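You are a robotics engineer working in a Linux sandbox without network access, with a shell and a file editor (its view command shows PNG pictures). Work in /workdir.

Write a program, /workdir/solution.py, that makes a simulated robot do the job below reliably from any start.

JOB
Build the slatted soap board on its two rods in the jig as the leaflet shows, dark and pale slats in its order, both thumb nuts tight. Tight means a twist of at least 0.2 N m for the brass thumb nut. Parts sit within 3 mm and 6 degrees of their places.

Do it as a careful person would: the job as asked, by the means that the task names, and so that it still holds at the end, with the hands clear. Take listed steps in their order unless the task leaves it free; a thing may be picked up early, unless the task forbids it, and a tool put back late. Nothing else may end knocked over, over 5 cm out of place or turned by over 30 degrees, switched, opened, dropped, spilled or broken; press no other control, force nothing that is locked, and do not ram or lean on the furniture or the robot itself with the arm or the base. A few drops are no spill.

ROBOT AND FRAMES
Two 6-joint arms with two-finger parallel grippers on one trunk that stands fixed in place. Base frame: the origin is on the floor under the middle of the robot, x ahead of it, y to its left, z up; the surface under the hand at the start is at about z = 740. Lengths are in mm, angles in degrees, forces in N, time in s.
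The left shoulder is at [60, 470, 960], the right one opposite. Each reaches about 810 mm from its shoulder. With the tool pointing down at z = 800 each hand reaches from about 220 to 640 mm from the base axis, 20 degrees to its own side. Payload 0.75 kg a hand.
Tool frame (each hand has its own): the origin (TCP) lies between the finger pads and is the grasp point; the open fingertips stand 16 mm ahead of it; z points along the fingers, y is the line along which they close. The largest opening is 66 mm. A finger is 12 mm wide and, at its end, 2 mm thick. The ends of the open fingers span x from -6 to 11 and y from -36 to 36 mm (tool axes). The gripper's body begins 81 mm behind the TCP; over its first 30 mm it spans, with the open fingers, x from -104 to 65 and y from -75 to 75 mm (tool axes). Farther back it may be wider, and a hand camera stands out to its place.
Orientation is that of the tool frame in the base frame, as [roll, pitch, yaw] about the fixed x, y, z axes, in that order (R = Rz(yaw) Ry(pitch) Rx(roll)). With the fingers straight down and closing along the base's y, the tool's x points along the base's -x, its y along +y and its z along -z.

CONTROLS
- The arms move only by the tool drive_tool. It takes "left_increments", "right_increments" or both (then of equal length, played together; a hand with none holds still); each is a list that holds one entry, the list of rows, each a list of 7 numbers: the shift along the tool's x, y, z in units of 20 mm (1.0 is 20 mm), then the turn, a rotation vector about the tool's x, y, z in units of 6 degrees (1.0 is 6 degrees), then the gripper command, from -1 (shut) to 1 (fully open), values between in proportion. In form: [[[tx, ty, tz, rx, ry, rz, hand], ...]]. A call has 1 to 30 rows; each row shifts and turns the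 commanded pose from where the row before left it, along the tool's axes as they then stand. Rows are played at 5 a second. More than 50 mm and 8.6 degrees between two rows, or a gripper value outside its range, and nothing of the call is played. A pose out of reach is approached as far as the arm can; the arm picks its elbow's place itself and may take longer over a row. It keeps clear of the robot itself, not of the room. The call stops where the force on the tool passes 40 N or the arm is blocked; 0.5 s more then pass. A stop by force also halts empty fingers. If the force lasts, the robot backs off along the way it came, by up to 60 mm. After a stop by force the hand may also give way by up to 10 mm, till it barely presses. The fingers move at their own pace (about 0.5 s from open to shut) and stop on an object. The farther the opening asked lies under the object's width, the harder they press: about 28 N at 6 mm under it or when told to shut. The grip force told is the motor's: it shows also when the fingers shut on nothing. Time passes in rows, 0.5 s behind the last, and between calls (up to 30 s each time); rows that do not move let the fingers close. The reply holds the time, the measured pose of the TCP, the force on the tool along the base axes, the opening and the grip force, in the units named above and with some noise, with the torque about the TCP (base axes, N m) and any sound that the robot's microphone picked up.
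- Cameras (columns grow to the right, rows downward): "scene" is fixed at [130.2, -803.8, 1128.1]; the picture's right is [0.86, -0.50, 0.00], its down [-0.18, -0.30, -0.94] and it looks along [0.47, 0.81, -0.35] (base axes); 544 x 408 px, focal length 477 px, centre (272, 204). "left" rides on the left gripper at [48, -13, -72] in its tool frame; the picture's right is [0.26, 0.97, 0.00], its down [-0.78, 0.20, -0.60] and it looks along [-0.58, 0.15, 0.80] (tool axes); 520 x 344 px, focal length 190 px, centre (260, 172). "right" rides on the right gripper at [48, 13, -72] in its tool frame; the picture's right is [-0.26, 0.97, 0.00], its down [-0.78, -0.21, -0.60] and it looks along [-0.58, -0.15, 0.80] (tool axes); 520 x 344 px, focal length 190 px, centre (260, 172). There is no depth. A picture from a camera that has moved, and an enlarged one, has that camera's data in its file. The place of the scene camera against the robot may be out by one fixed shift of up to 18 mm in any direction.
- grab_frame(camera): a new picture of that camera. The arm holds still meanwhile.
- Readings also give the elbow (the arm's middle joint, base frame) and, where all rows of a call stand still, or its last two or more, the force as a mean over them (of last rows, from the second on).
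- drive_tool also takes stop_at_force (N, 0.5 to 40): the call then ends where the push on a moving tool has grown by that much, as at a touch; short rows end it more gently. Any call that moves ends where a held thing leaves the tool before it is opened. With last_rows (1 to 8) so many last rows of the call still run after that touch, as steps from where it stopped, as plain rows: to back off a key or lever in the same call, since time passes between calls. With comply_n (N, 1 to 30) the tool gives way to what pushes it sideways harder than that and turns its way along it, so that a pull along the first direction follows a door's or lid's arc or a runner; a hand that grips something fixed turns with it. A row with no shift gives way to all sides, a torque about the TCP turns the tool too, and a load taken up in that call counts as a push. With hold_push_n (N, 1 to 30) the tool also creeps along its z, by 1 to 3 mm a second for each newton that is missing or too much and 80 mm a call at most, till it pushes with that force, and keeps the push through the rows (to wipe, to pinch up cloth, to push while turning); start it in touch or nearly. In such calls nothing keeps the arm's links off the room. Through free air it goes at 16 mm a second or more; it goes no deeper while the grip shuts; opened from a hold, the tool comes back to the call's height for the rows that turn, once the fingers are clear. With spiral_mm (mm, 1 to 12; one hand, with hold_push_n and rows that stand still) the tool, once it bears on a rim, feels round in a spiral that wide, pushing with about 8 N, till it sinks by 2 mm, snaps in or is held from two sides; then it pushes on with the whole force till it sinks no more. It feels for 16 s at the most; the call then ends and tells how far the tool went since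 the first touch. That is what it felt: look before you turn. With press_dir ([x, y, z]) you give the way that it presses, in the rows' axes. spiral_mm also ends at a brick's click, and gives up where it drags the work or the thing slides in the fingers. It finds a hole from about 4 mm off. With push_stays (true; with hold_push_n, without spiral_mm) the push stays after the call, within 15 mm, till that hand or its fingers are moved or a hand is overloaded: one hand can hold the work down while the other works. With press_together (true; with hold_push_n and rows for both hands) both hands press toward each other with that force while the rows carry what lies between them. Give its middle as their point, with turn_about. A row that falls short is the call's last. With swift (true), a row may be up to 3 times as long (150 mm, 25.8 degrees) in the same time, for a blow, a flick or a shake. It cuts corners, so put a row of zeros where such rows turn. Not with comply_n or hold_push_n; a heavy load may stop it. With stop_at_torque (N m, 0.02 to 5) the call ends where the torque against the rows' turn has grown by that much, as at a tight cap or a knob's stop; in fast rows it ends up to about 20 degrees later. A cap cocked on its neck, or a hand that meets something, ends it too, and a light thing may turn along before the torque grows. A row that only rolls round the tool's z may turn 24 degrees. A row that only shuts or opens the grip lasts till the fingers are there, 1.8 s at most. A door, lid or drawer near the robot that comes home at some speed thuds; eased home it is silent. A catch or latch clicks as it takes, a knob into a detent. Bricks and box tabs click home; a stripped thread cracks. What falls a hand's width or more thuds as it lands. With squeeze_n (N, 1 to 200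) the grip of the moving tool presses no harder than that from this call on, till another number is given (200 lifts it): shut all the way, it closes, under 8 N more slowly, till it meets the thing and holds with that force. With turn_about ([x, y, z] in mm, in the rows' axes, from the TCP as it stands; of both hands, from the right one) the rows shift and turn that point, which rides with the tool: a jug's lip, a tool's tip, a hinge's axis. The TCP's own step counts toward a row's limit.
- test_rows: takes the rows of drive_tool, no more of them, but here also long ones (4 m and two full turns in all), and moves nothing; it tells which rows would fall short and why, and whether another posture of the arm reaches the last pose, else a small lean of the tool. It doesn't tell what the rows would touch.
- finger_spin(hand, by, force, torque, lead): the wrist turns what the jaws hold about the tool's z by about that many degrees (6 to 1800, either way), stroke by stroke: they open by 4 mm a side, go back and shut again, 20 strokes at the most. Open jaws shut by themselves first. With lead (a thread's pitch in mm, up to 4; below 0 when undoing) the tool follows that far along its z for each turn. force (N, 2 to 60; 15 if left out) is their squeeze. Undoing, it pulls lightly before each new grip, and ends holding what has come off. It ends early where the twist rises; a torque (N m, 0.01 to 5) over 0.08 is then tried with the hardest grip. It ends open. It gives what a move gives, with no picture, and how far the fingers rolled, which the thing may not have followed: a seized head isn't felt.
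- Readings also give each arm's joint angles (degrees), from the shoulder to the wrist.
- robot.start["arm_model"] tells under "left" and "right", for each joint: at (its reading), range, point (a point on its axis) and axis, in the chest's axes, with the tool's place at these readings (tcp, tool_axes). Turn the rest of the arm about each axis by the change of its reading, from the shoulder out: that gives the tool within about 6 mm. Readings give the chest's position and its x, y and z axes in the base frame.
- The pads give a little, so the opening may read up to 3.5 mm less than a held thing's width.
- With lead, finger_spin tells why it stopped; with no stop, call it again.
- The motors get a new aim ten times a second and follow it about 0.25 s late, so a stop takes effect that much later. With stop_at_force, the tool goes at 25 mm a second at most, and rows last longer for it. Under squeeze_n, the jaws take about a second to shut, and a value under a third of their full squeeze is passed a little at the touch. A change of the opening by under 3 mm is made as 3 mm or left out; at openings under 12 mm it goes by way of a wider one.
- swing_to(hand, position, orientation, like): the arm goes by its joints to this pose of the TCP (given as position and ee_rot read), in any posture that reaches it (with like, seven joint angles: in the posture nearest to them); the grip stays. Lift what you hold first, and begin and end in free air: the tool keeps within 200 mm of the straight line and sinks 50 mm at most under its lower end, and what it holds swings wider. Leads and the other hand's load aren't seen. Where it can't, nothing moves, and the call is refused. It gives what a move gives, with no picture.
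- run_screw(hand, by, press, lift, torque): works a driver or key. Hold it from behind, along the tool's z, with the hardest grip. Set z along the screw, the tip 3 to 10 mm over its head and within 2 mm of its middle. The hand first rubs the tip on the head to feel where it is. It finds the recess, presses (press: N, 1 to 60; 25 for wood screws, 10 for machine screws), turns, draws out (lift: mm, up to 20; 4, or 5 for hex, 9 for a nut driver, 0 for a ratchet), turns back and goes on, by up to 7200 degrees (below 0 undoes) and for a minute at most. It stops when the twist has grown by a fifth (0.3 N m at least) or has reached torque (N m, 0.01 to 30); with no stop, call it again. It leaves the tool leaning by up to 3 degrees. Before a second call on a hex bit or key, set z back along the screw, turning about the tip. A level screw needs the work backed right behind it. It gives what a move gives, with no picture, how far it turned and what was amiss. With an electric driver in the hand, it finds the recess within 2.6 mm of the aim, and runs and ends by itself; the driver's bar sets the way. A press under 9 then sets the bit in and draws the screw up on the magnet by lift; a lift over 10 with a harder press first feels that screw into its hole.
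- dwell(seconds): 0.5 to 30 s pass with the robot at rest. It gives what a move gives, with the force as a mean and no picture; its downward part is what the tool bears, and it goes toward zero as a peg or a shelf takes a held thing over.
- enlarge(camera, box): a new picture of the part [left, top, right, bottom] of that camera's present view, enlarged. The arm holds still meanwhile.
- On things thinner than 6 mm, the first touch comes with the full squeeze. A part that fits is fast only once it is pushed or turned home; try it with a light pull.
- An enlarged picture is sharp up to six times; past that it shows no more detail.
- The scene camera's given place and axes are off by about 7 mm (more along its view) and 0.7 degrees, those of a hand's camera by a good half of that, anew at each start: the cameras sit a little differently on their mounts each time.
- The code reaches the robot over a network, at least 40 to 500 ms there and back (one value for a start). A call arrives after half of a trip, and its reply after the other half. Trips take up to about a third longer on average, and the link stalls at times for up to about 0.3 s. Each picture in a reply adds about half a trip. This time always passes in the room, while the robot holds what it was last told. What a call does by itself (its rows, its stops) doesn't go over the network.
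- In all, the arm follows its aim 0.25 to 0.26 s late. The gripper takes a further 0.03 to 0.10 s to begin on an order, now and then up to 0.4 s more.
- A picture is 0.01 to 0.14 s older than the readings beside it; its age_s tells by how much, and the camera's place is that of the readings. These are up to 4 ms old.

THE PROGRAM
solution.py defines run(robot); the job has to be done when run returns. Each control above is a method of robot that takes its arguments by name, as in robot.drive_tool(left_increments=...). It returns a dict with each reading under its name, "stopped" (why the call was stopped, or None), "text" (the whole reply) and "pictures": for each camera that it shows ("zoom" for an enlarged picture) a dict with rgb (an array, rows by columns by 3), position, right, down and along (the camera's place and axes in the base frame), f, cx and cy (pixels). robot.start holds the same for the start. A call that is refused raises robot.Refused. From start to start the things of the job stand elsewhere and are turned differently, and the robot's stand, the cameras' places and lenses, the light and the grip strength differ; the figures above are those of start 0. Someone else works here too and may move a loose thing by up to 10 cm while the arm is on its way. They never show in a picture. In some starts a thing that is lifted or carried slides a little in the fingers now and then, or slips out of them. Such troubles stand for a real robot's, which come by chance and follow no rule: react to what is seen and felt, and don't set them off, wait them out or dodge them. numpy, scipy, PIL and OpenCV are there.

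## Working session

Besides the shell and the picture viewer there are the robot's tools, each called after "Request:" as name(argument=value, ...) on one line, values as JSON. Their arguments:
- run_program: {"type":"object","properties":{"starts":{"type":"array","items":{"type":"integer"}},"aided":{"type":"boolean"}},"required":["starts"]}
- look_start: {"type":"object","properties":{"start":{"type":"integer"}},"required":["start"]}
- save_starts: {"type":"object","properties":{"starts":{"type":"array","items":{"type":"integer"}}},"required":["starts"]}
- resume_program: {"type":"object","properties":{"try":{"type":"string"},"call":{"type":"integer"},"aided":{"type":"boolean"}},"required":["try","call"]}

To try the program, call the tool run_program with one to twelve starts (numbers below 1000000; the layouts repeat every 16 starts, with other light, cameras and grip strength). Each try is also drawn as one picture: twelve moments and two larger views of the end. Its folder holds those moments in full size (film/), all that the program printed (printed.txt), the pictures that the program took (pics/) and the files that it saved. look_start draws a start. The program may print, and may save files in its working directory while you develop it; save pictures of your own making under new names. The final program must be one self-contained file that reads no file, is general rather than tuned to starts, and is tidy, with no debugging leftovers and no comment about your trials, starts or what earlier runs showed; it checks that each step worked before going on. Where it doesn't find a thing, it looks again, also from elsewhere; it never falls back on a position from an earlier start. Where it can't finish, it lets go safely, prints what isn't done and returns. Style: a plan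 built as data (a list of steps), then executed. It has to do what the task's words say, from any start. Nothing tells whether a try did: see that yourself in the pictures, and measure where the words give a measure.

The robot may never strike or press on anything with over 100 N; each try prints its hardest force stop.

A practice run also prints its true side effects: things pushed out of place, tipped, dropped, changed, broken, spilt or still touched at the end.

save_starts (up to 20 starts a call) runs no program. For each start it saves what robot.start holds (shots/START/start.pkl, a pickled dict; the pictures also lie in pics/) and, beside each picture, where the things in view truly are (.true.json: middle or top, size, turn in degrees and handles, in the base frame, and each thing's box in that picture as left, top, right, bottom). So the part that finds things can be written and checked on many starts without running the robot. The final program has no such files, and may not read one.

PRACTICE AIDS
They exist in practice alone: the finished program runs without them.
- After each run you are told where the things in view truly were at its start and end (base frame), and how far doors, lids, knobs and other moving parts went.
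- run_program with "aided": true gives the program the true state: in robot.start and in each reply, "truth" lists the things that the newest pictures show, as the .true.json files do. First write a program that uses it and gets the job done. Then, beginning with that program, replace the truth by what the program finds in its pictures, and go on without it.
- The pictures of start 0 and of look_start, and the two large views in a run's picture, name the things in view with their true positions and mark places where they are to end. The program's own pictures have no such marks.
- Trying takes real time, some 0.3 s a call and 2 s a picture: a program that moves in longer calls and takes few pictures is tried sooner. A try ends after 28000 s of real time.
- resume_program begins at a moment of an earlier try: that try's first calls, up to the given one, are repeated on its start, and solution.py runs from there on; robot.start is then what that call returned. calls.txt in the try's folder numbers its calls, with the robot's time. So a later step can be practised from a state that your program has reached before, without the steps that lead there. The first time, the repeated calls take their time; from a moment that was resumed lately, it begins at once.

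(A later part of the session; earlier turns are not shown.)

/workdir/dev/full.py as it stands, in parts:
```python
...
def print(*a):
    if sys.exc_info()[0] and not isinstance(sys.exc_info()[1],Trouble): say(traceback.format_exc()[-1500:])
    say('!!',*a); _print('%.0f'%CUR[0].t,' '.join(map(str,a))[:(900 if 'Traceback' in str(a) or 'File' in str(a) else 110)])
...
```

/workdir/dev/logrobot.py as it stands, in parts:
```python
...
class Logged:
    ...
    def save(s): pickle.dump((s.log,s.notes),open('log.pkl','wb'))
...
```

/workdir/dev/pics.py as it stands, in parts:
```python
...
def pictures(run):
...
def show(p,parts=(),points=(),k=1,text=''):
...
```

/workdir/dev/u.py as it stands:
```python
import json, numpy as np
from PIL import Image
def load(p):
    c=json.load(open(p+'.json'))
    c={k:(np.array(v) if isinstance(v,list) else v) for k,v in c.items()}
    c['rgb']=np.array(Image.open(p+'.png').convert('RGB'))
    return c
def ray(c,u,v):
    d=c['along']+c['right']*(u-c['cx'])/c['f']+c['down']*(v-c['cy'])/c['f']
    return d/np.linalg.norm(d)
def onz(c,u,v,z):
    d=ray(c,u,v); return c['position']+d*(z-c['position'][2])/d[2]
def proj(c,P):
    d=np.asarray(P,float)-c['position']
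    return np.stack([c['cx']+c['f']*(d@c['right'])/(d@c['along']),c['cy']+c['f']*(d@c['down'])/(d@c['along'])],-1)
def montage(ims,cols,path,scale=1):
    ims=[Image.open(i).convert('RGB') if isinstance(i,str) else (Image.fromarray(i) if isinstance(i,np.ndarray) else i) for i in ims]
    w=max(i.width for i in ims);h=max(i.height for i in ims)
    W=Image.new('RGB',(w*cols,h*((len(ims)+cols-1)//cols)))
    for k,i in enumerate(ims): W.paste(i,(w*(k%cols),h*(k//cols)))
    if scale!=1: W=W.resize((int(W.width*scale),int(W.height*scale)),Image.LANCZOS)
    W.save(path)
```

Request:
run_program(starts=[1009,1010,1012,1014], aided=false)

```text
start 1009: the program ran to its end; ended at 1041 s after 659 calls; force stops 0; side effects: none; picture: runs/022_start1009/film.png
truly, at the start (base frame, mm): slat spacer middle [431.0, -138.0, 753.0], turned 19.0 degrees; slat spacer middle [401.0, -352.0, 753.0], turned 76.0 degrees; pale ash slat middle [485.0, 200.0, 757.0], turned 179.0 degrees; slat spacer middle [574.0, -438.0, 753.0], turned 25.0 degrees; slat spacer middle [590.0, -73.0, 753.0], turned 46.0 degrees; dark teak slat middle [448.0, 85.0, 757.0], turned 0.0 degrees; slat spacer middle [324.0, -113.0, 753.0], turned -175.0 degrees; slat spacer middle [301.0, -270.0, 753.0], turned 130.0 degrees; dark teak slat middle [448.0, 301.0, 757.0], turned 0.0 degrees; slat spacer middle [518.0, -107.0, 753.0], turned -10.0 degrees; slat spacer middle [532.0, -431.0, 753.0], turned 95.0 degrees; pale ash slat middle [448.0, 247.0, 757.0], turned 0.0 degrees; slat spacer middle [301.0, -202.0, 753.0], turned -87.0 degrees; slat spacer middle [451.0, -309.0, 753.0], turned -159.0 degrees; dark teak slat middle [448.0, 139.0, 757.0], turned 0.0 degrees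; steel hanging handle middle [358.0, -100.0, 763.0], turned -90.0 degrees
truly, at the end (base frame, mm): pale ash slat middle [478.0, -99.0, 785.0], turned 90.0 degrees; slat spacer middle [478.0, -195.0, 883.0], turned 37.0 degrees; dark teak slat middle [478.0, -99.0, 813.0], turned 90.0 degrees; slat spacer middle [478.0, -5.0, 883.0], turned -108.0 degrees; dark teak slat middle [478.0, -99.0, 907.0], turned -90.0 degrees; pale ash slat middle [478.0, -99.0, 869.0], turned 90.0 degrees; dark teak slat middle [478.0, -100.0, 841.0], turned -90.0 degrees; steel hanging handle middle [358.0, -100.0, 763.0], turned -90.0 degrees; brass thumb nut middle [602.0, -389.0, 755.0], turned 17.0 degrees; brass thumb nut middle [510.0, -389.0, 755.0], turned 79.0 degrees; blue guest towel middle [648.0, -702.0, 762.0], its own corners [[724.0, -800.0, 743.0], [629.0, -737.0, 743.0], [516.0, -739.0, 774.0], [706.0, -555.0, 747.0]], 30% lying open
298 put a dark slat on both rods at 813 mm: an arm was stopped: stopped in row 6 (left hand): the held thing left 
882 put a dark slat on both rods at 897 mm: the slat has not come to its place
914 put a dark slat on both rods at 897 mm: no slat is to be had
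939 put a dark slat on both rods at 897 mm: no slat is to be had
963 put a dark slat on both rods at 897 mm: no slat is to be had
987 put a dark slat on both rods at 897 mm: no slat is to be had
1012 put a dark slat on both rods at 897 mm: no slat is to be had
1036 put a dark slat on both rods at 897 mm: no slat is to be had
1041 Not done: put a dark slat on both rods at 897 mm; put a handle on both rods at 906 mm; put a thumb nut on the

start 1010: the program ran to its end; ended at 1536 s after 754 calls; force stops 0; side effects: none; picture: runs/022_start1010/film.png
truly, at the start (base frame, mm): slat spacer middle [552.0, -98.0, 753.0], turned -33.0 degrees; slat spacer middle [582.0, -296.0, 753.0], turned 9.0 degrees; pale ash slat middle [448.0, 243.0, 757.0], turned 0.0 degrees; slat spacer middle [531.0, -358.0, 753.0], turned -177.0 degrees; slat spacer middle [598.0, -187.0, 753.0], turned 129.0 degrees; dark teak slat middle [448.0, 135.0, 757.0], turned 0.0 degrees; slat spacer middle [465.0, -294.0, 753.0], turned 33.0 degrees; slat spacer middle [291.0, -298.0, 753.0], turned -11.0 degrees; dark teak slat middle [448.0, 351.0, 757.0], turned 0.0 degrees; slat spacer middle [507.0, -242.0, 753.0], turned -159.0 degrees; slat spacer middle [312.0, -129.0, 753.0], turned -31.0 degrees; pale ash slat middle [448.0, 297.0, 757.0], turned 0.0 degrees; slat spacer middle [405.0, -363.0, 753.0], turned -55.0 degrees; slat spacer middle [355.0, -199.0, 753.0], turned -86.0 degrees; dark teak slat middle [448.0, 189.0, 757.0], turned 0.0 degrees; steel hanging handle middle [358.0, -50.0, 763.0], turned -90.0 degrees
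truly, at the end (base frame, mm): pale ash slat middle [478.0, -50.0, 785.0], turned -90.0 degrees; dark teak slat middle [478.0, -50.0, 813.0], turned -90.0 degrees; dark teak slat middle [478.0, -49.0, 896.0], turned 90.0 degrees; pale ash slat middle [478.0, -49.0, 869.0], turned -90.0 degrees; dark teak slat middle [478.0, -49.0, 841.0], turned -90.0 degrees; steel hanging handle middle [478.0, -49.0, 921.0], turned -90.0 degrees; brass thumb nut middle [478.0, 45.0, 916.0], turned 98.0 degrees; brass thumb nut middle [478.0, -145.0, 916.0], turned 113.0 degrees; blue guest towel middle [648.0, -652.0, 762.0], its own corners [[724.0, -750.0, 743.0], [629.0, -687.0, 743.0], [516.0, -689.0, 774.0], [706.0, -505.0, 747.0]], 30% lying open; slat jig board middle [448.0, -20.0, 751.0], turned -90.0 degrees; teak rod rail middle [478.0, -50.0, 831.0], turned -90.0 degrees
74 move aside what the stack would shut in: the spacer in the hand cannot be made out
377 put a spacer on the left rod at 799 mm: an arm was stopped: it did not follow its rows
1263 A thumb nut has taken a twist of about 0.32 N m.
1522 A thumb nut has taken a twist of about 0.37 N m.
1536 The soap board is built and both thumb nuts are tight.

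start 1012: the program ran to its end; ended at 1295 s after 788 calls; force stops 0; side effects: none; picture: runs/022_start1012/film.png
truly, at the start (base frame, mm): slat spacer middle [342.0, -300.0, 753.0], turned 157.0 degrees; slat spacer middle [614.0, -326.0, 750.0], turned 46.0 degrees; pale ash slat middle [448.0, 143.0, 757.0], turned 0.0 degrees; slat spacer middle [475.0, -441.0, 753.0], turned 157.0 degrees; slat spacer middle [585.0, -155.0, 753.0], turned -41.0 degrees; dark teak slat middle [445.0, 20.0, 757.0], turned -177.0 degrees; slat spacer middle [356.0, -433.0, 753.0], turned 53.0 degrees; slat spacer middle [318.0, -465.0, 753.0], turned 99.0 degrees; dark teak slat middle [448.0, 251.0, 757.0], turned 0.0 degrees; slat spacer middle [571.0, -351.0, 753.0], turned 141.0 degrees; slat spacer middle [306.0, -374.0, 753.0], turned 144.0 degrees; pale ash slat middle [448.0, 197.0, 757.0], turned 0.0 degrees; slat spacer middle [295.0, -291.0, 753.0], turned -104.0 degrees; slat spacer middle [519.0, -127.0, 753.0], turned 24.0 degrees; dark teak slat middle [448.0, 89.0, 757.0], turned 0.0 degrees; steel hanging handle middle [358.0, -150.0, 763.0], turned -90.0 degrees
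truly, at the end (base frame, mm): pale ash slat middle [478.0, -150.0, 785.0], turned -90.0 degrees; dark teak slat middle [478.0, -149.0, 813.0], turned -90.0 degrees; dark teak slat middle [479.0, -150.0, 896.0], turned -90.0 degrees; pale ash slat middle [478.0, -150.0, 869.0], turned -90.0 degrees; dark teak slat middle [479.0, -149.0, 841.0], turned -90.0 degrees; steel hanging handle middle [479.0, -150.0, 921.0], turned -91.0 degrees; brass thumb nut middle [479.0, -54.0, 916.0], turned -79.0 degrees; brass thumb nut middle [478.0, -244.0, 916.0], turned 36.0 degrees; blue guest towel middle [648.0, -752.0, 762.0], its own corners [[724.0, -850.0, 743.0], [629.0, -787.0, 743.0], [516.0, -789.0, 774.0], [706.0, -605.0, 747.0]], 30% lying open; lavender guest soap middle [717.0, 230.0, 759.0], turned -86.0 degrees; bamboo drain grid middle [750.0, 328.0, 759.0], turned -2.0 degrees; slat jig board middle [448.0, -120.0, 751.0], turned -90.0 degrees; lavender guest soap middle [783.0, 230.0, 759.0], turned -93.0 degrees; teak rod rail middle [478.0, -149.0, 831.0], turned -90.0 degrees
122 put a spacer on the left rod at 771 mm: the spacer is not where it was
602 put a spacer on the right rod at 883 mm: an arm was stopped: it did not follow its rows
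1041 A thumb nut has taken a twist of about 0.42 N m.
1050 put a thumb nut on the left rod: the nut lies otherwise
1287 A thumb nut has taken a twist of about 0.39 N m.
1295 The soap board is built and both thumb nuts are tight.

start 1014: the program ran to its end; ended at 1069 s after 628 calls; force stops 0; side effects: none; picture: runs/022_start1014/film.png
truly, at the start (base frame, mm): slat spacer middle [504.0, -247.0, 753.0], turned -162.0 degrees; slat spacer middle [706.0, -269.0, 753.0], turned -6.0 degrees; pale ash slat middle [548.0, 243.0, 757.0], turned 0.0 degrees; slat spacer middle [649.0, -404.0, 753.0], turned 151.0 degrees; slat spacer middle [679.0, -153.0, 753.0], turned 37.0 degrees; dark teak slat middle [548.0, 135.0, 757.0], turned 0.0 degrees; slat spacer middle [716.0, -401.0, 749.0], turned 47.0 degrees; slat spacer middle [651.0, -321.0, 753.0], turned -120.0 degrees; dark teak slat middle [548.0, 351.0, 757.0], turned 0.0 degrees; slat spacer middle [630.0, -128.0, 753.0], turned 113.0 degrees; slat spacer middle [542.0, -317.0, 753.0], turned 115.0 degrees; pale ash slat middle [548.0, 297.0, 757.0], turned 0.0 degrees; slat spacer middle [613.0, -336.0, 753.0], turned -17.0 degrees; slat spacer middle [657.0, -234.0, 753.0], turned -58.0 degrees; dark teak slat middle [548.0, 189.0, 757.0], turned 0.0 degrees; steel hanging handle middle [458.0, -50.0, 763.0], turned -90.0 degrees
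truly, at the end (base frame, mm): pale ash slat middle [579.0, -49.0, 785.0], turned -90.0 degrees; dark teak slat middle [578.0, -50.0, 813.0], turned -90.0 degrees; dark teak slat middle [578.0, -49.0, 897.0], turned -90.0 degrees; pale ash slat middle [578.0, -49.0, 869.0], turned -90.0 degrees; dark teak slat middle [578.0, -49.0, 841.0], turned -90.0 degrees; steel hanging handle middle [686.0, -74.0, 757.0], turned -90.0 degrees; brass thumb nut middle [390.0, -217.0, 755.0], turned -131.0 degrees; brass thumb nut middle [396.0, -319.0, 755.0], turned 104.0 degrees; blue guest towel middle [748.0, -652.0, 762.0], its own corners [[824.0, -750.0, 743.0], [729.0, -687.0, 743.0], [616.0, -689.0, 774.0], [806.0, -505.0, 747.0]], 30% lying open; lavender guest soap middle [817.0, 330.0, 759.0], turned -86.0 degrees; bamboo drain grid middle [850.0, 428.0, 759.0], turned -2.0 degrees
297 put a spacer on the left rod at 799 mm: the spacer lies otherwise
670 put a spacer on the right rod at 883 mm: the spacer lies otherwise
720 put a spacer on the left rod at 883 mm: the spacer lies otherwise
896 put a handle on both rods at 906 mm: the handle has not come to its place
932 put a handle on both rods at 906 mm: no handle is to be had
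958 put a handle on both rods at 906 mm: no handle is to be had
985 put a handle on both rods at 906 mm: no handle is to be had
1011 put a handle on both rods at 906 mm: no handle is to be had
1038 put a handle on both rods at 906 mm: no handle is to be had
1063 put a handle on both rods at 906 mm: no handle is to be had
1069 Not done: put a handle on both rods at 906 mm; put a thumb nut on the right rod; turn the thumb nut on the rig
1069 call 581 heard: thud
```

```bash
cd /workdir/runs; ls 022_start1009 | head -30; grep -v swing 022_start1009/log.txt | awk '$1>780 && $1<920' | cut -c1-220
```

```text
band.pkl
calls.txt
ck_0.pkl
ck_1.pkl
ck_10.pkl
ck_11.pkl
ck_12.pkl
ck_13.pkl
ck_14.pkl
ck_15.pkl
ck_16.pkl
ck_2.pkl
ck_3.pkl
ck_4.pkl
ck_5.pkl
ck_6.pkl
ck_7.pkl
ck_8.pkl
ck_9.pkl
film
film.png
fits.pkl
log.pkl
log.txt
pics
printed.txt
solution.py
start.pkl
786 #488   close fit slat 0.93 [-29.9 400.8 756.6] lean 0
791 #490   settle 2 [ 0.7 -0.7  1.4]
792 #491   held 23.5 [ 0.3 -0.7 -1. ]
803 #499   pin right [ 0.1 -0.4]
803 #499   grip slat 0.92 [ 2.3 -1.4  1.3] [-0.  -0.7 -0.7] holes [[-18.4, 9.5, 7.7], [-19.6, 9.5, 8.5]]
809 #502   settle 3 [ 0.3 -0.2 -2.5]
811 #505   grip slat 0.88 [-0.1  0.1  0.1] [-0.   0.2 -0. ] holes [[0.4, 0.9, -6.5], [0.1, 1.2, 4.0]]
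816 #508   settle 3 [-3.8  0.2 -0.9]
818 #511   grip slat 0.82 [0.4 0.4 0.6] [0.3 0.2 0.2] holes [[-1.6, 1.0, -1.0], [-0.8, 1.0, -3.8]]
824 #514   settle 3 [1.4 0.9 0.4]
826 #517   grip slat 0.88 [-0.6  0.4 -6.7] [0.1 3.3 0.2] holes [[3.8, 1.4, -0.6], [6.0, 1.5, 2.6]]
833 #521   settle 3 [-0.1  0.1 -0.5]
835 #524   grip slat 0.88 [-0.   0.   0.2] [ 0.1 -0.1  0. ] holes [[1.0, 1.0, -6.8], [1.1, 1.4, 4.6]]
839 #526   settle 2 [ 0.2  0.2 -0.4]
841 #529   grip slat 0.87 [ 0.2 -0.   0.8] [ 0.2  0.3 -0.1] holes [[1.3, 1.2, -5.1], [0.9, 1.2, -7.7]]
848 #532   led [ 5.5  0.3 13.5] planned 2 open 23.5 [array([  4.5, 100.3,   6.8]), array([   4.6, -113.4,   23.9])]
851 #538   rests slat False 0.93 [[0.1, 1.3, 9.6], [0.2, 1.3, 10.7]]
856 #544   rests slat False 0.93 [[0.4, 1.7, 10.0], [0.4, 1.7, 8.3]]
856 #544   press_home
869 #554   rests slat False 0.93 [[-0.2, 1.6, 9.5], [0.6, 1.6, 8.0]]
869 #554   press_home
882 #564   rests slat False 0.94 [[-0.1, 1.4, 9.6], [0.6, 1.4, 8.7]]
882 #564 !! put a dark slat on both rods at 897 mm: the slat has not come to its place
914 #583 survey [0, 1, 2, 0] [('ha', -120, 0, 748), ('nu', 124, -289, 755), ('nu', 32, -289, 755)]
914 #583 !! put a dark slat on both rods at 897 mm: no slat is to be had
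```

View /workdir/runs/022_start1009/film.png

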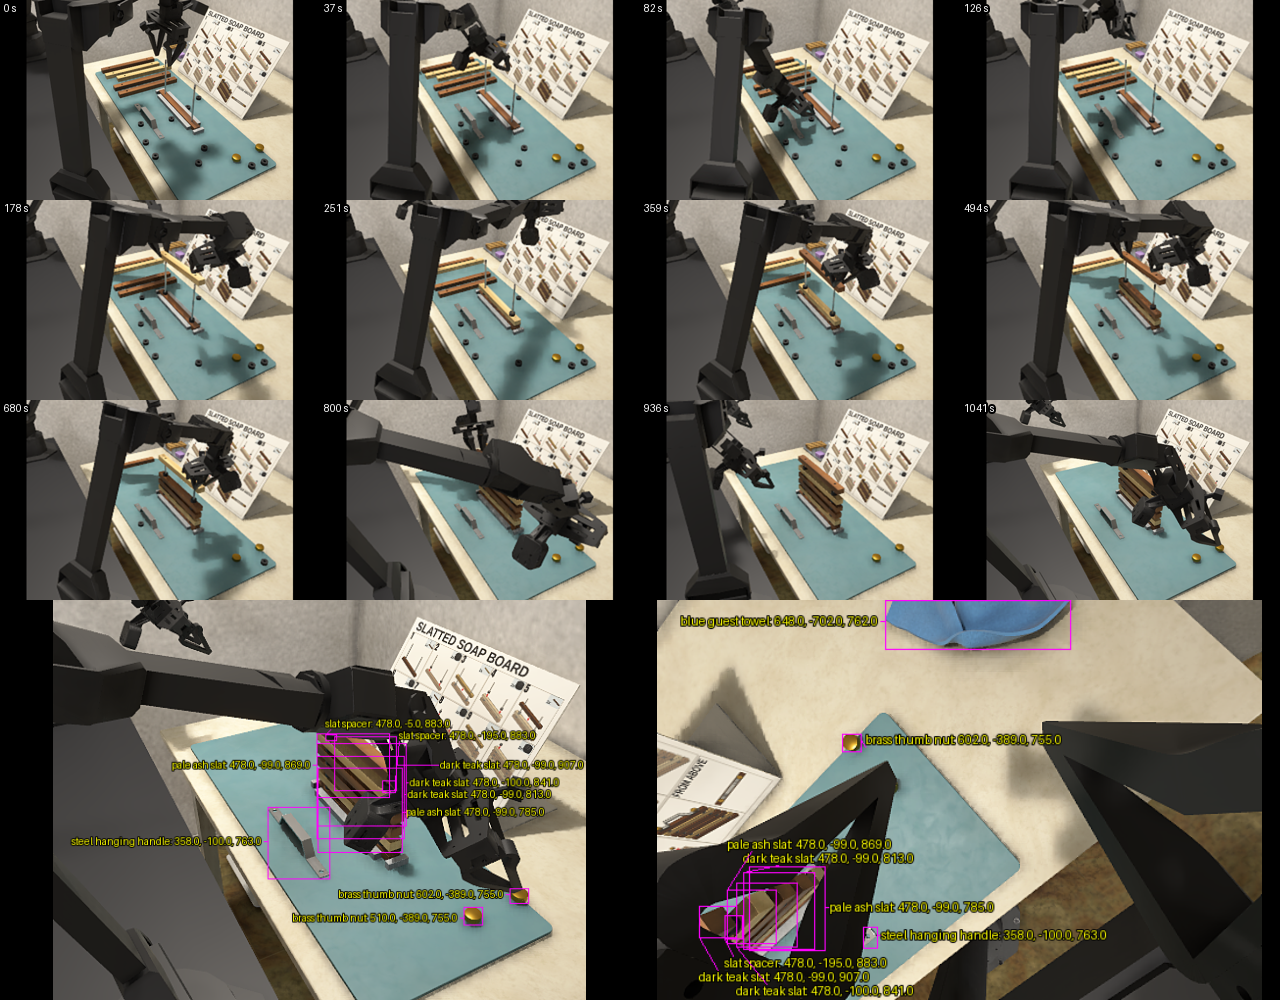

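```bash
cd /workdir/runs; ls -la --time-style=full-iso 022_start*/log.txt 022_start*/film.png 022_start1009/solution.py; cat ../dev/v.py; cd ../dev; python3 v.py 022_start1009 527 528 529 533 534 535 536 537 538 541 542 543 544
```

```text
-rw-r--r-- 1 agent agent 1532052 1970-01-01 00:00:00.000000000 +0000 022_start1009/film.png
-rw-r--r-- 1 agent agent   17797 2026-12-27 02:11:20.813919366 +0000 022_start1009/log.txt
-rw-r--r-- 1 agent agent  113793 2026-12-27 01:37:11.241673329 +0000 022_start1009/solution.py
-rw-r--r-- 1 agent agent 1525247 1970-01-01 00:00:00.000000000 +0000 022_start1010/film.png
-rw-r--r-- 1 agent agent   23026 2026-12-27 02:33:40.138200605 +0000 022_start1010/log.txt
-rw-r--r-- 1 agent agent 1559615 1970-01-01 00:00:00.000000000 +0000 022_start1012/film.png
-rw-r--r-- 1 agent agent   22204 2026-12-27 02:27:48.281275027 +0000 022_start1012/log.txt
-rw-r--r-- 1 agent agent 1589848 1970-01-01 00:00:00.000000000 +0000 022_start1014/film.png
-rw-r--r-- 1 agent agent   17352 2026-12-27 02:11:34.481795682 +0000 022_start1014/log.txt
"""v.py run n1 n2 ... : montage of the pictures taken by these calls"""
from pics import *
import sys
P={p.n:p for p in pictures('../runs/'+sys.argv[1])}
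ns=[int(a) for a in sys.argv[2:]]
u.montage([show(P[n]) for n in ns if n in P],3 if len(ns)>4 else 2,'m.png')
```

```bash
cd /workdir/runs; python3 - <<'E'
import pickle,numpy as np
log,_=pickle.load(open('022_start1009/log.pkl','rb'))
for n in range(518,566):
    name,k,r=log[n-1]
    if name in('grab_frame','enlarge'): continue
    hands=[h for h in('left','right') if h+'_increments' in k] or [k.get('hand')]
    print(n,name,'%.0f'%r['time_s'],[(h[0],len(k.get(h+'_increments',[[0]])[0]),r[h+'_position'],r[h+'_contact_force'],r[h+'_opening']) for h in hands],r['stopped'] or '')
E
```

```text
518 drive_tool 828 [('l', 4, [482.9, 16.7, 934.3], [13.0, -11.6, 2.1], 23.5)] 
519 drive_tool 830 [('l', 5, [478.6, 17.4, 933.0], [-2.5, 1.5, -3.8], 23.5)] 
520 drive_tool 832 [('l', 4, [478.5, 17.2, 933.4], [3.5, -2.1, -3.1], 23.5)] 
521 drive_tool 833 [('l', 4, [479.9, 16.2, 936.6], [5.9, -4.9, -1.9], 23.5)] 
522 drive_tool 835 [('l', 6, [480.3, 16.0, 926.6], [-5.1, 4.8, -3.9], 23.5)] 
525 drive_tool 838 [('l', 4, [479.8, 15.1, 929.2], [-9.9, 7.9, -3.6], 23.5)] 
526 drive_tool 839 [('l', 4, [480.7, 16.2, 926.1], [13.8, -10.3, 0.8], 23.5)] 
527 drive_tool 841 [('l', 7, [480.4, 15.6, 928.0], [10.8, -9.7, 1.9], 23.5)] 
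530 drive_tool 844 [('r', 5, [475.5, -226.7, 960.7], [-5.8, -2.3, -2.3], 0.0)] 
531 drive_tool 846 [('r', 7, [473.9, -224.7, 935.3], [-6.7, -2.5, -2.6], 0.0)] 
532 drive_tool 848 [('l', 6, [484.6, 15.9, 917.4], [-9.8, 9.1, -1.9], 23.5), ('r', 6, [480.0, -224.1, 928.6], [-2.1, -2.1, 8.0], 0.0)] 
533 drive_tool 849 [('l', 1, [484.5, 16.2, 917.3], [-7.6, 6.2, -4.2], 34.5)] 
534 drive_tool 851 [('l', 6, [487.3, 38.4, 958.2], [18.7, -14.5, 2.2], 34.5), ('r', 6, [479.1, -249.8, 969.4], [-4.2, -1.8, -3.8], 0.0)] 
539 drive_tool 854 [('l', 5, [481.6, 37.4, 992.2], [14.1, -10.4, 3.2], 66.1)] 
540 drive_tool 856 [('r', 5, [475.8, -230.7, 987.6], [-7.3, -1.4, -3.0], 65.8)] 
545 drive_tool 860 [('l', 5, [479.4, 28.9, 967.4], [-5.3, 3.4, -3.2], 0.0)] 
546 drive_tool 861 [('r', 5, [476.7, -223.8, 960.5], [0.7, 0.1, -1.8], 0.0)] 
547 drive_tool 863 [('l', 8, [483.2, 28.1, 932.7], [-2.5, 2.8, 2.6], 0.0), ('r', 8, [480.9, -224.0, 928.3], [5.5, -1.8, 10.2], 0.0)] 
548 drive_tool 866 [('l', 6, [483.1, 51.3, 970.6], [4.3, -2.6, -1.7], 0.0), ('r', 6, [480.0, -248.6, 968.1], [5.2, 0.8, -0.8], 0.0)] 
549 drive_tool 867 [('l', 5, [478.2, 34.3, 995.9], [-7.6, 5.1, -3.6], 65.5)] 
550 drive_tool 869 [('r', 5, [475.1, -228.9, 986.6], [4.2, 1.6, 0.5], 66.1)] 
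555 drive_tool 872 [('l', 5, [480.0, 32.6, 964.6], [-9.3, 7.0, -3.8], 0.0)] 
556 drive_tool 874 [('r', 5, [476.7, -224.9, 960.6], [1.0, 1.4, -0.5], 0.0)] 
557 drive_tool 876 [('l', 8, [486.8, 29.5, 932.2], [12.9, -8.7, 6.3], 0.0), ('r', 8, [481.0, -224.1, 928.3], [-2.4, -0.8, 8.1], 0.0)] 
558 drive_tool 878 [('l', 6, [486.8, 54.8, 972.8], [3.5, -1.8, 0.0], 0.0), ('r', 6, [482.2, -250.3, 968.5], [0.1, 1.5, -2.0], 0.0)] 
559 drive_tool 880 [('l', 5, [479.1, 32.4, 993.2], [-1.1, 0.3, -2.1], 66.1)] 
560 drive_tool 882 [('r', 5, [477.0, -229.7, 986.6], [-0.1, -0.2, -2.8], 66.1)] 
565 drive_tool 887 [('r', 14, [405.8, -500.7, 991.5], [7.5, -2.1, 1.0], 66.1)] 
```

View /workdir/dev/m.png

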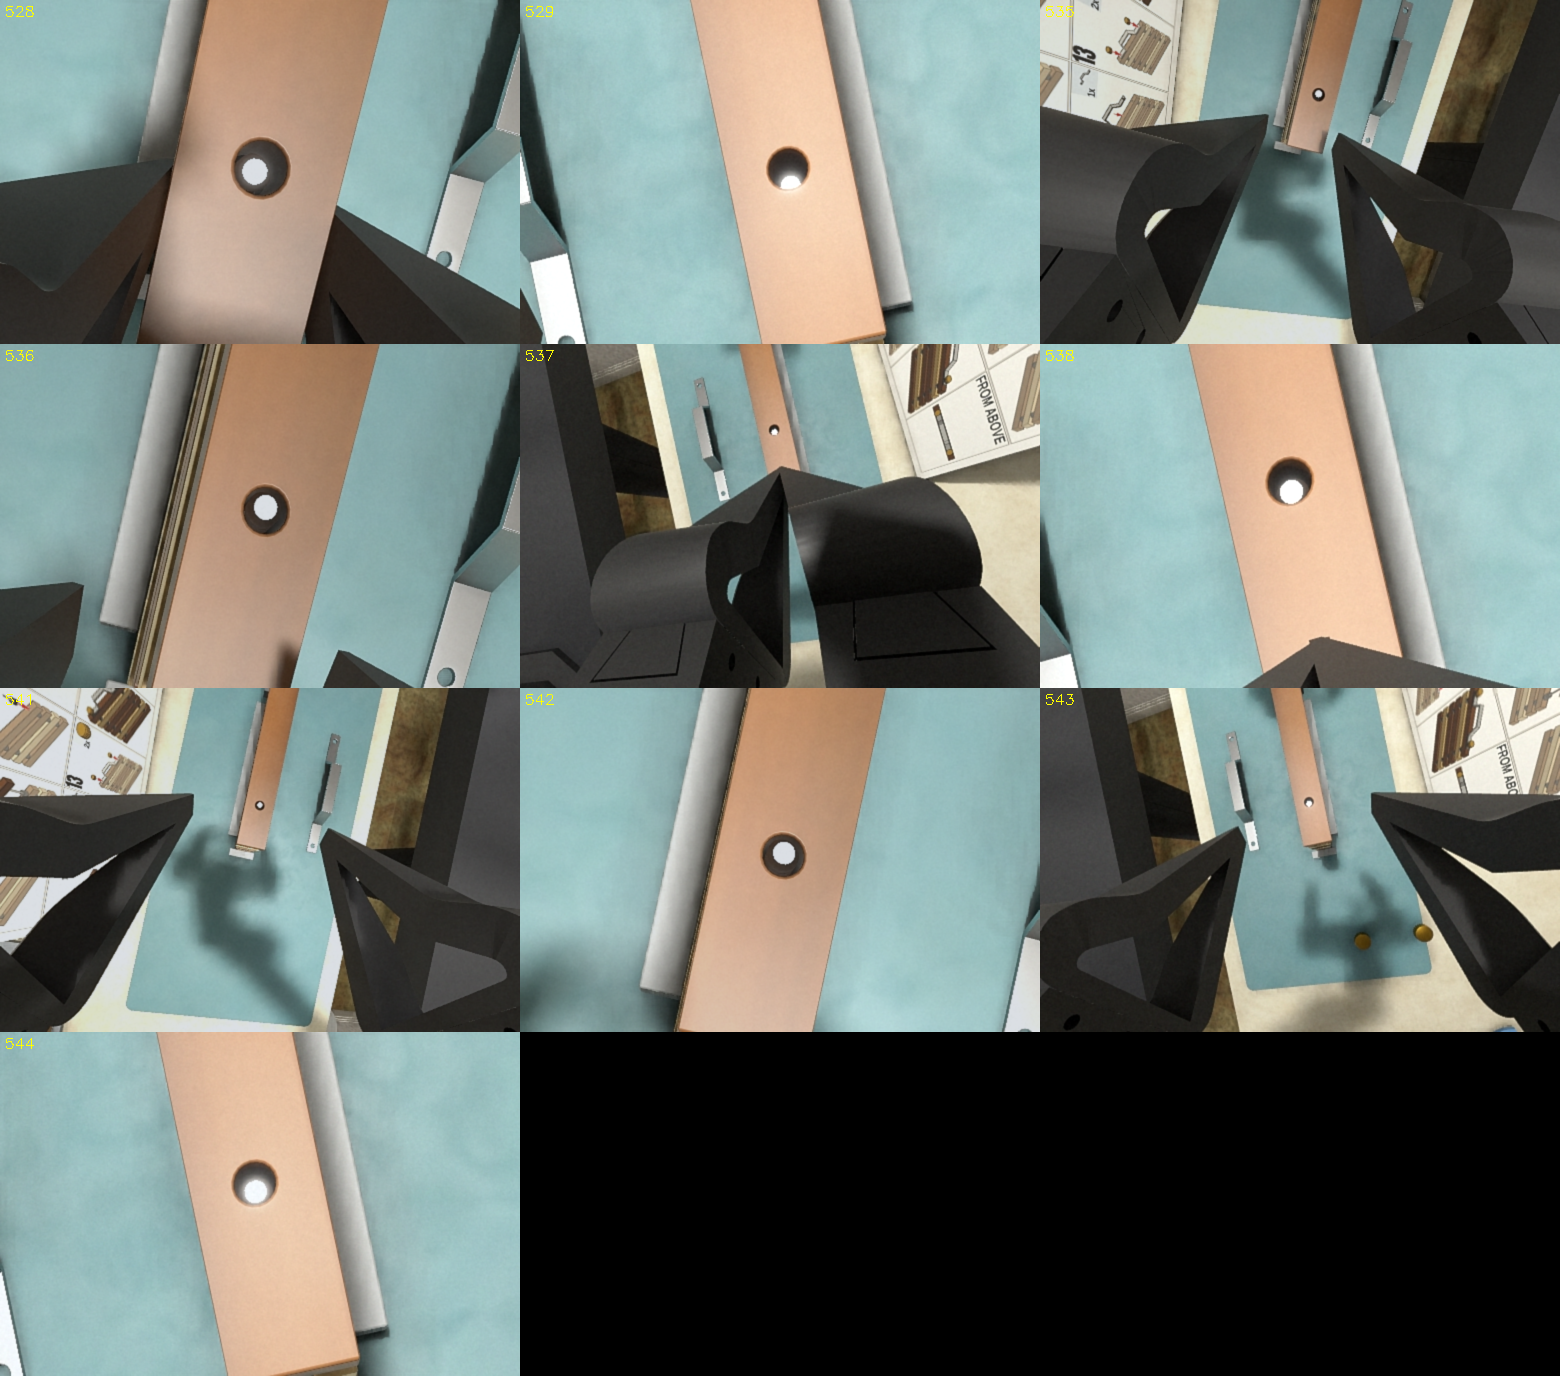

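```bash
cd /workdir/runs; ls 022_start1009/film; python3 - <<'E'
from PIL import Image
import glob
fs=sorted(glob.glob('/workdir/runs/022_start1009/film/*'))
for f in fs: print(f,Image.open(f).size) if f.endswith('png') or f.endswith('jpg') else None
E
cd ../dev; python3 v.py 022_start1009 567 569 571 574 576 578 579 580 581 582 583; sed -n 565,584p ../runs/022_start1009/calls.txt | cut -c1-80
```

```text
00_0s.png
01_37s.png
02_82s.png
03_126s.png
04_178s.png
05_251s.png
06_359s.png
07_494s.png
08_680s.png
09_800s.png
10_936s.png
11_1041s.png
/workdir/runs/022_start1009/film/00_0s.png (640, 400)
/workdir/runs/022_start1009/film/01_37s.png (640, 400)
/workdir/runs/022_start1009/film/02_82s.png (640, 400)
/workdir/runs/022_start1009/film/03_126s.png (640, 400)
/workdir/runs/022_start1009/film/04_178s.png (640, 400)
/workdir/runs/022_start1009/film/05_251s.png (640, 400)
/workdir/runs/022_start1009/film/06_359s.png (640, 400)
/workdir/runs/022_start1009/film/07_494s.png (640, 400)
/workdir/runs/022_start1009/film/08_680s.png (640, 400)
/workdir/runs/022_start1009/film/09_800s.png (640, 400)
/workdir/runs/022_start1009/film/10_936s.png (640, 400)
/workdir/runs/022_start1009/film/11_1041s.png (640, 400)
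565 887.1 s drive_tool
566 890.4 s drive_tool
567 891.7 s swing_to
568 894.5 s drive_tool
569 894.7 s grab_frame
570 897.1 s drive_tool
571 897.3 s grab_frame
572 899.7 s drive_tool
573 899.9 s grab_frame
574 902.1 s drive_tool
575 902.3 s grab_frame
576 904.7 s drive_tool
577 906.0 s swing_to
578 908.7 s drive_tool
579 908.8 s grab_frame
580 911.6 s drive_tool
581 911.8 s grab_frame
582 914.5 s drive_tool
583 914.6 s grab_frame
584 920.5 s drive_tool
```

```bash
cd /workdir/dev; python3 - <<'E'
from PIL import Image
import glob
a=Image.open('/workdir/runs/022_start1009/film/10_936s.png').crop((300,120,460,280)).resize((640,640),Image.LANCZOS)
fs=sorted(glob.glob('/workdir/runs/022_start1009/pics/*'))
print([f.split('/')[-1] for f in fs if f.split('/')[-1][:3] in('573','571','569','583','581')])
b=Image.open([f for f in fs if f.split('/')[-1].startswith('573') and f.endswith('png')][0]).resize((1040,688),Image.LANCZOS)
m=Image.new('RGB',(1680,688)); m.paste(a,(0,0)); m.paste(b,(640,0)); m.save('m2.png')
E
```

```text
[]Traceback (most recent call last):
  File "<stdin>", line 6, in <module>
IndexError: list index out of range
```

View /workdir/dev/m2.png

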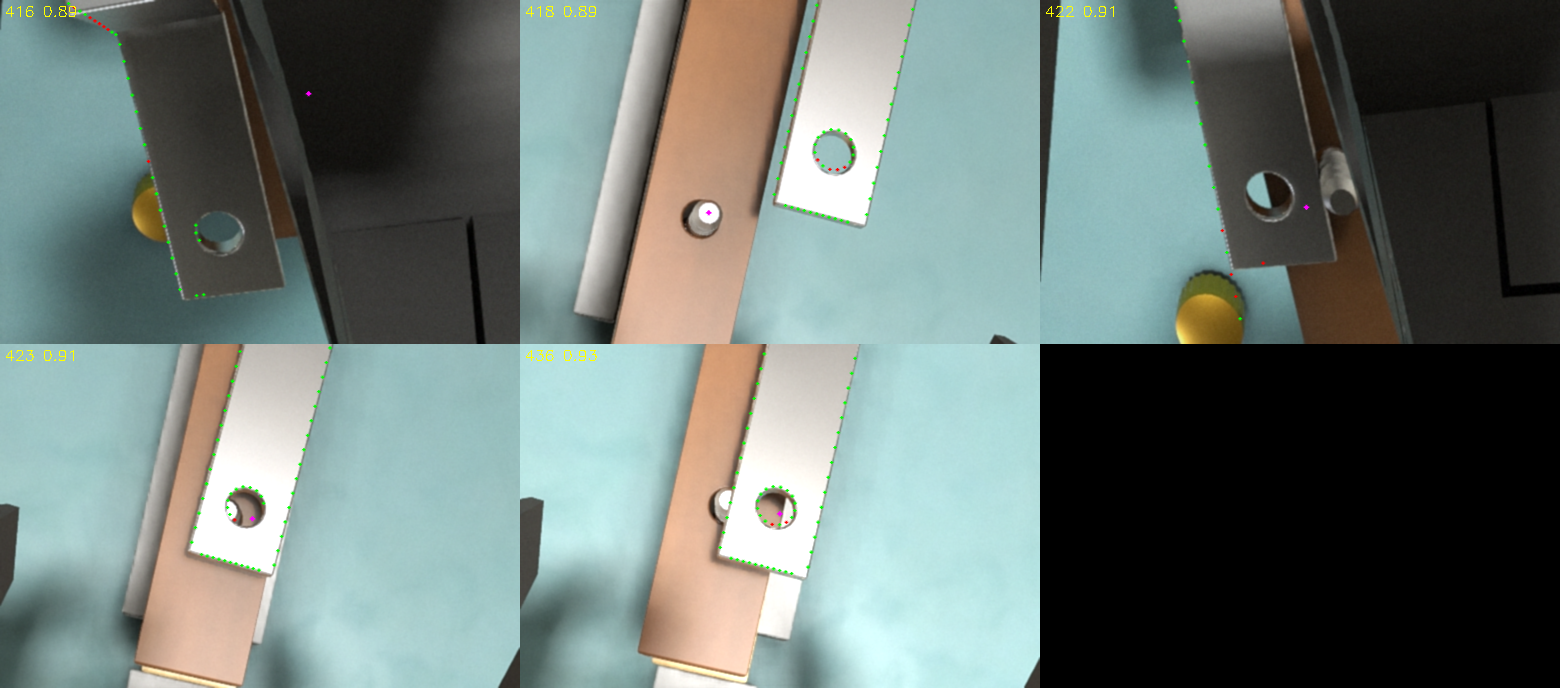

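```bash
cd /workdir/dev; python3 - <<'E'
from PIL import Image
from pics import *
import numpy as np
P={p.n:p for p in pictures('../runs/022_start1009')}
a=Image.open('/workdir/runs/022_start1009/film/10_936s.png').crop((300,120,460,280)).resize((640,640),Image.LANCZOS)
m=Image.new('RGB',(1680,688)); m.paste(a,(0,0))
for k,n in enumerate((571,573,581,583)):
    m.paste(Image.fromarray(np.asarray(show(P[n]))[...,:3].astype('uint8')),(640+520*(k%2),344*(k//2)))
m.save('m2.png')
E
```

```text
(no output)
```

View /workdir/dev/m2.png

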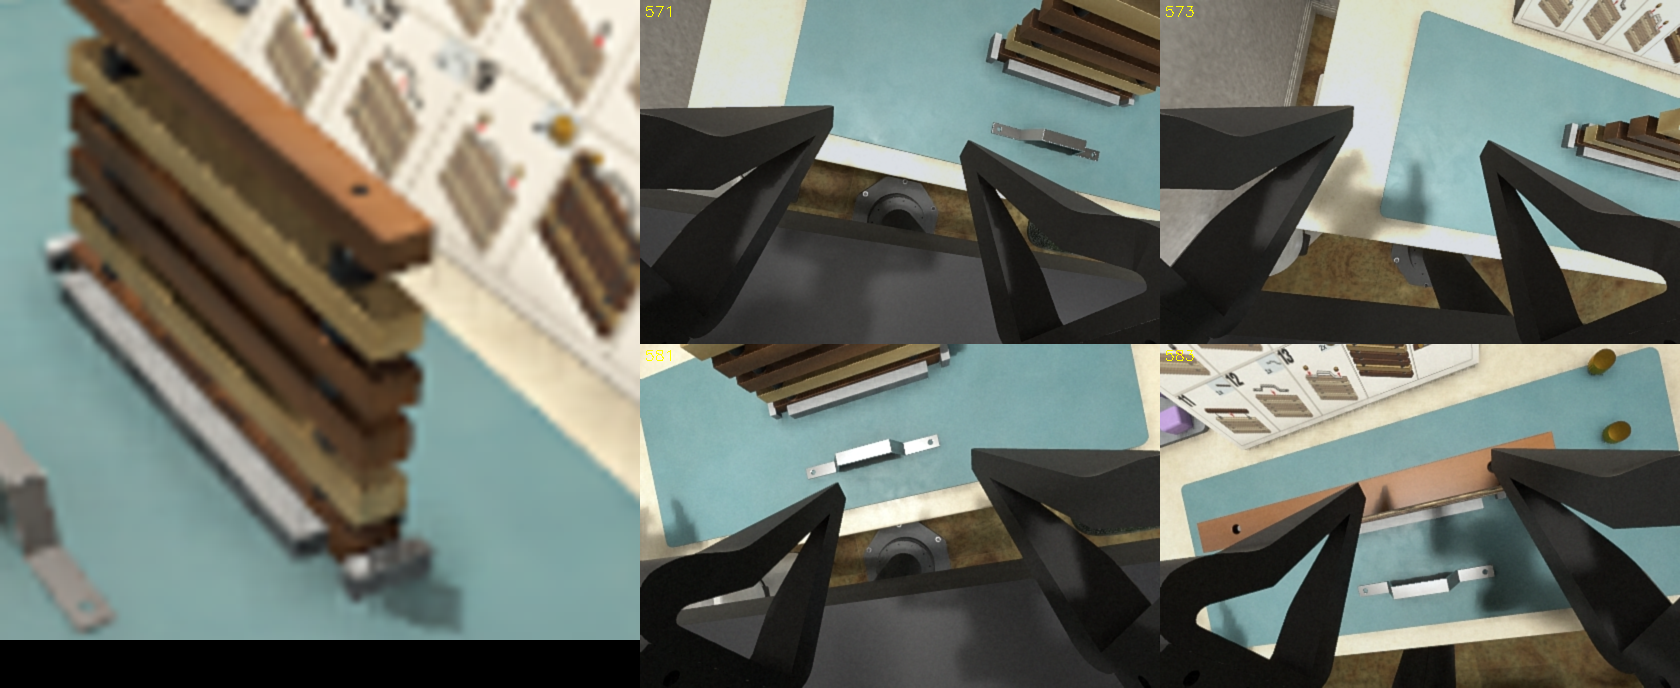

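```bash
cd /workdir/runs; for r in 016_* 020_* 022_*; do echo == $r; grep -E ' led |rests slat|press_home|lead_down' $r/log.txt | sed 's/array//g; s/  */ /g' | cut -c1-150 | paste -sd'|' | sed 's/|\([0-9]* #[0-9]* led\)/\n\1/g' | sed -E 's/\|[0-9]+ #[0-9]+ rests slat/ R/g; s/open [0-9.]+ //' | cut -c1-230; done
```

```text
== 016_start0
186 #104 rests slat False 0.38 [[3.0, 4.2, 9.8], [-0.1, 4.4, 1.7]] R False 0.40 [[0.3, -0.3, -0.2], [0.3, -0.3, 0.8]] R False 0.89 [[-0.4, 0.1, 17.8], [-1.3, 0.1, 13.0]] R False 0.88 [[0.2, -0.0, 15.4], [-0.7, 0.1, 8.9]]
== 016_start3

== 016_start5
143 #99 rests slat False 0.40 [[-0.3, 4.0, 0.2], [0.0, 4.0, 0.6]]
== 016_start8
169 #109 rests slat False 0.41 [[2.4, -0.9, -2.0], [0.2, -0.8, -0.5]] R False 0.23 [[0.7, -0.7, -0.7], [-0.9, -0.7, -0.5]] R False 0.90 [[-0.4, 0.9, 17.8], [-0.6, 1.0, 14.0]] R False 0.91 [[-0.3, 1.5, 17.2], [-0.8, 1.6, 10.0]]
== 020_start0
199 #110 led [ 0. -1.9 5.8] planned 2 [([ 0.4, 104.7, 0.5]), ([ -1.7, -113. , 12.9])] R True 0.98 [[0.8, -0.3, 0.9], [-0.8, -0.3, -0.5]]
332 #194 led [-0.2 0.3 1.7] planned 2 [([ -0.5, 106.4, -2.9]), ([ 0.9, -113.9, 12.6])] R True 0.98 [[-0.3, 0.0, -1.1], [0.2, 0.0, 0.7]]
468 #278 led [-0.6 0.7 1.3] planned 2 [([ -0.9, 107.4, -2.9]), ([ 1. , -113.7, 13.4])] R True 0.98 [[-0.7, 0.2, -1.2], [0.0, 0.3, 0.4]]
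592 #355 led [13.2 0.3 23.5] planned 2 [([ 9.7, 107.9, 16.3]), ([ 13.1, -113.1, 53. ])] R False 0.66 [[0.2, -1.7, 2.8], [-0.9, -1.5, 10.9]] R False 1.00 [[0.5, 0.3, 23.1], [-1.3, 0.7, 10.5]]|600 #367 press_home R True 0.97 [[0.7, 
727 #446 led [ 0.4 -0.7 0.7] planned 2 [([ 0.1, 108.1, -4.9]), ([ 0.7, -114. , 13.6])] R True 0.99 [[-0.3, -0.3, -0.8], [0.1, -0.3, -0.6]]
== 020_start3
153 #92 led [ 1.2 -0.5 46.9] planned 45 [([ 0.5, 108.4, 40.1]), ([ -1.7, -113.6, 57.2])] R True 0.99 [[-0.2, 1.1, 0.3], [-0.6, 1.1, -0.6]]
276 #171 led [ 0.9 0.2 15.9] planned 15 [([ 0.4, 108.2, 10.8]), ([ -0.4, -114.7, 25.8])] R True 0.97 [[-0.2, 0.7, -1.3], [-0.7, 0.7, 0.6]]
408 #246 led [0.5 0.5 1.8] planned 2 [([ -0.4, 109.7, -5.4]), ([ -0.4, -114.2, 12.9])] R True 0.95 [[-0.9, 1.1, -0.4], [-0.5, 1.1, 0.5]]
527 #320 led [0.9 0.3 3.3] planned 2 [([ -0.3, 109.9, -4. ]), ([ 2. , -114.7, 12.7])] R True 0.97 [[-0.6, 1.0, 1.8], [-0.7, 1.0, 1.8]]
649 #395 led [ 0.8 -0.6 6.5] planned 2 [([ 0.9, 105.9, 0.5]), ([ 0.8, -114.2, 13.4])] R True 0.95 [[0.8, 0.0, 0.3], [-0.7, 0.0, -0.7]]
== 020_start5
136 #91 led [-1. -0.2 44.6] planned 45 [([ -0.3, 100.3, 40. ]), ([ 1.1, -114.1, 55.4])] R True 0.98 [[0.0, 1.1, 0.8], [0.7, 1.1, -0.0]]
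258 #171 led [ 0.5 -0.1 17. ] planned 15 [([ 0.7, 99.1, 11.5]), ([ 1.4, -114.5, 27. ])] R True 0.98 [[-0.8, 0.7, -0.7], [-0.9, 0.7, 0.4]]
407 #278 led [-0.6 -1.6 5.1] planned 2 [([-0.4, 98.9, -2.2]), ([ 0. , -114.1, 12.7])] R True 0.97 [[-0.7, -0.0, -1.3], [-0.5, -0.0, -0.9]]
506 #350 led [ 0.4 -1.1 3.6] planned 2 [([ 1.3, 100.7, -2.1]), ([ 0.2, -113.8, 13.5])] R True 0.93 [[-0.4, 0.6, 0.4], [-0.6, 0.6, -0.4]]
671 #455 led [ 3.3 0.2 12.8] planned 2 [([ 3.1, 100.3, 6.1]), ([ 3.3, -114.1, 23.8])] R True 0.98 [[-0.7, 1.0, -1.4], [-0.9, 1.0, -2.1]]
== 020_start8
193 #123 led [ 0.3 -0.4 45.3] planned 45 [([ 0.7, 115.5, 42.4]), ([ 0.9, -114.6, 53.1])] R True 0.97 [[0.2, 0.1, 0.9], [0.3, 0.1, 1.8]]
313 #202 led [ 1.1 0.7 13. ] planned 15 [([ 0.1, 116.3, 10. ]), ([ 0.7, -114.5, 25.5])] R True 0.94 [[-0.0, 2.0, 2.3], [-0.3, 2.0, -0.5]]
440 #287 led [1.5 0.3 1.2] planned 2 [([ 0.7, 116. , -2.5]), ([ 0.6, -112.9, 13.1])] R True 0.94 [[-0.5, 0.4, 0.1], [0.6, 0.5, 0.1]]
555 #359 led [1.5 0.7 2.7] planned 2 [([ 0.9, 110.5, -0.1]), ([ 0.4, -113.2, 12.9])] R True 0.98 [[-0.3, 0.8, -0.3], [-0.6, 0.8, 1.3]]
669 #432 led [0.1 0.2 2.3] planned 2 [([ 0.6, 115.8, -1. ]), ([ 1. , -114.5, 13.2])] R True 0.97 [[0.0, 0.2, 0.1], [-0.7, 0.2, -0.4]]
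== 022_start1009
195 #111 led [-1.6 -0.9 1.5] planned 2 [([ -1.1, 107.4, -3.7]), ([ 2.1, -112.7, 13. ])] R True 0.95 [[0.1, 0.9, -0.4], [-1.1, 0.9, -0.8]]
378 #224 led [ 0.4 0.3 16.3] planned 15 [([ 0.6, 113.2, 27.1]), ([ -0. , -101.1, 10.7])] R True 0.99 [[-0.9, -0.4, -0.4], [-1.1, -0.4, -0.4]]
518 #319 led [-0.4 -1.4 4.1] planned 2 [([-0.3, 99.5, -2.6]), ([ 2.7, -112.8, 12.7])] R True 0.96 [[-0.4, -0.7, -1.0], [-0.1, -0.7, 0.1]]
684 #420 led [0.9 0.4 1.6] planned 2 [([ 1.6, 114.4, 12.9]), ([ 1.3, -108.7, -4.2])] R True 0.90 [[0.5, 0.2, -0.0], [-0.7, 0.2, -0.8]]
848 #532 led [ 5.5 0.3 13.5] planned 2 [([ 4.5, 100.3, 6.8]), ([ 4.6, -113.4, 23.9])] R False 0.93 [[0.1, 1.3, 9.6], [0.2, 1.3, 10.7]] R False 0.93 [[0.4, 1.7, 10.0], [0.4, 1.7, 8.3]]|856 #544 press_home R False 0.93 [[-0.2, 1.6, 
== 022_start1010
303 #153 led [ 0.2 -0.1 44.6] planned 45 [([ 0.1, 106.3, 39.9]), ([ -1.2, -114.8, 55.3])] R True 0.96 [[0.4, 0.7, 0.9], [1.1, 0.7, 0.7]]
479 #249 led [ 0.3 0.1 12.9] planned 15 [([ 0.1, 106.8, 8.6]), ([ -0.3, -114.1, 27.2])] R True 0.98 [[0.1, -0.4, -0.6], [0.1, -0.4, 1.5]]
643 #336 led [-0.6 -0.1 1. ] planned 2 [([ -0.1, 107.9, -5.2]), ([ -1.3, -113.6, 13.6])] R True 0.96 [[0.5, 0.1, -0.8], [-0.5, 0.1, 0.2]]
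771 #408 led [ 0.3 -0.2 3.3] planned 2 [([ 0.6, 107.6, -3.8]), ([ 1.5, -115.2, 13.5])] R True 0.93 [[-0.6, 0.3, 1.5], [0.3, 0.3, 0.7]]
939 #494 led [-1.2 0.8 0.1] planned 2 [([ -1.6, 108.5, -6.5]), ([ 1.1, -114.1, 14.3])] R True 0.98 [[-1.2, 1.2, -0.8], [-1.0, 1.2, -1.3]]
== 022_start1012
231 #137 led [-0.7 1.3 39.6] planned 45 [([ 0.3, 52.4, 37.8]), ([ 1. , -115.2, 55.6])] R True 0.94 [[-0.5, 0.7, -0.2], [-0.1, 0.7, 0.2]]
341 #214 led [-0. 0.7 13.7] planned 15 [([ 0.5, 115.6, 25.3]), ([ -0.2, -107.3, 8.7])] R True 0.98 [[0.4, 0.5, -0.7], [0.5, 0.5, 1.1]]
447 #285 led [-0.7 0.2 4.9] planned 2 [([-0.4, 51.8, 2.2]), ([ -0.3, -114. , 14.7])] R True 0.95 [[-1.0, 0.5, 1.1], [-0.1, 0.5, -1.0]]
558 #363 led [-0.1 -0.1 1.2] planned 2 [([-0.3, 51.2, -3.7]), ([ 1.2, -113.6, 13.3])] R True 0.97 [[-0.6, 0.5, 0.6], [-0.5, 0.5, -0.1]]
766 #503 led [ 6.6 -0.8 18. ] planned 2 [([ 5.1, 48.6, 7.5]), ([ 3.7, -112.4, 23.6])] R True 0.99 [[-0.3, 0.6, -0.7], [-0.1, 0.6, -2.0]]
== 022_start1014
257 #140 led [2.2 0.2 5.4] planned 2 [([ 1.9, 108.9, 0.6]), ([ -0.1, -114. , 13. ])] R True 0.99 [[0.7, 1.0, 1.0], [0.0, 1.0, 0.3]]
381 #218 led [1. 0.1 5.3] planned 2 [([ 1.1, 107.8, 0.3]), ([ 0.8, -114.6, 12.7])] R True 0.92 [[-0.5, 1.2, 0.7], [-0.7, 1.2, -0.4]]
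522 #301 led [1.4 0. 1.8] planned 2 [([ 1. , 108.7, -3. ]), ([ -0.9, -112.7, 13.3])] R False 0.71 [[-0.1, 1.5, 0.4], [-2.2, 1.6, -3.3]] R True 0.96 [[-0.2, 0.2, -0.6], [0.2, 0.2, 0.5]]
659 #387 led [-0.4 -0.3 1.1] planned 2 [([ -0.4, 106.9, -1.2]), ([ -0.1, -115.9, 13.3])] R True 0.96 [[-0.7, 0.8, -0.1], [-0.7, 0.8, -0.5]]
832 #483 led [ 2.6 1. 12.9] planned 2 [([ 1.9, 108.9, 7.3]), ([ 3.5, -112.5, 23.9])] R True 0.93 [[0.6, 0.1, -0.5], [0.5, 0.1, -1.5]]
```

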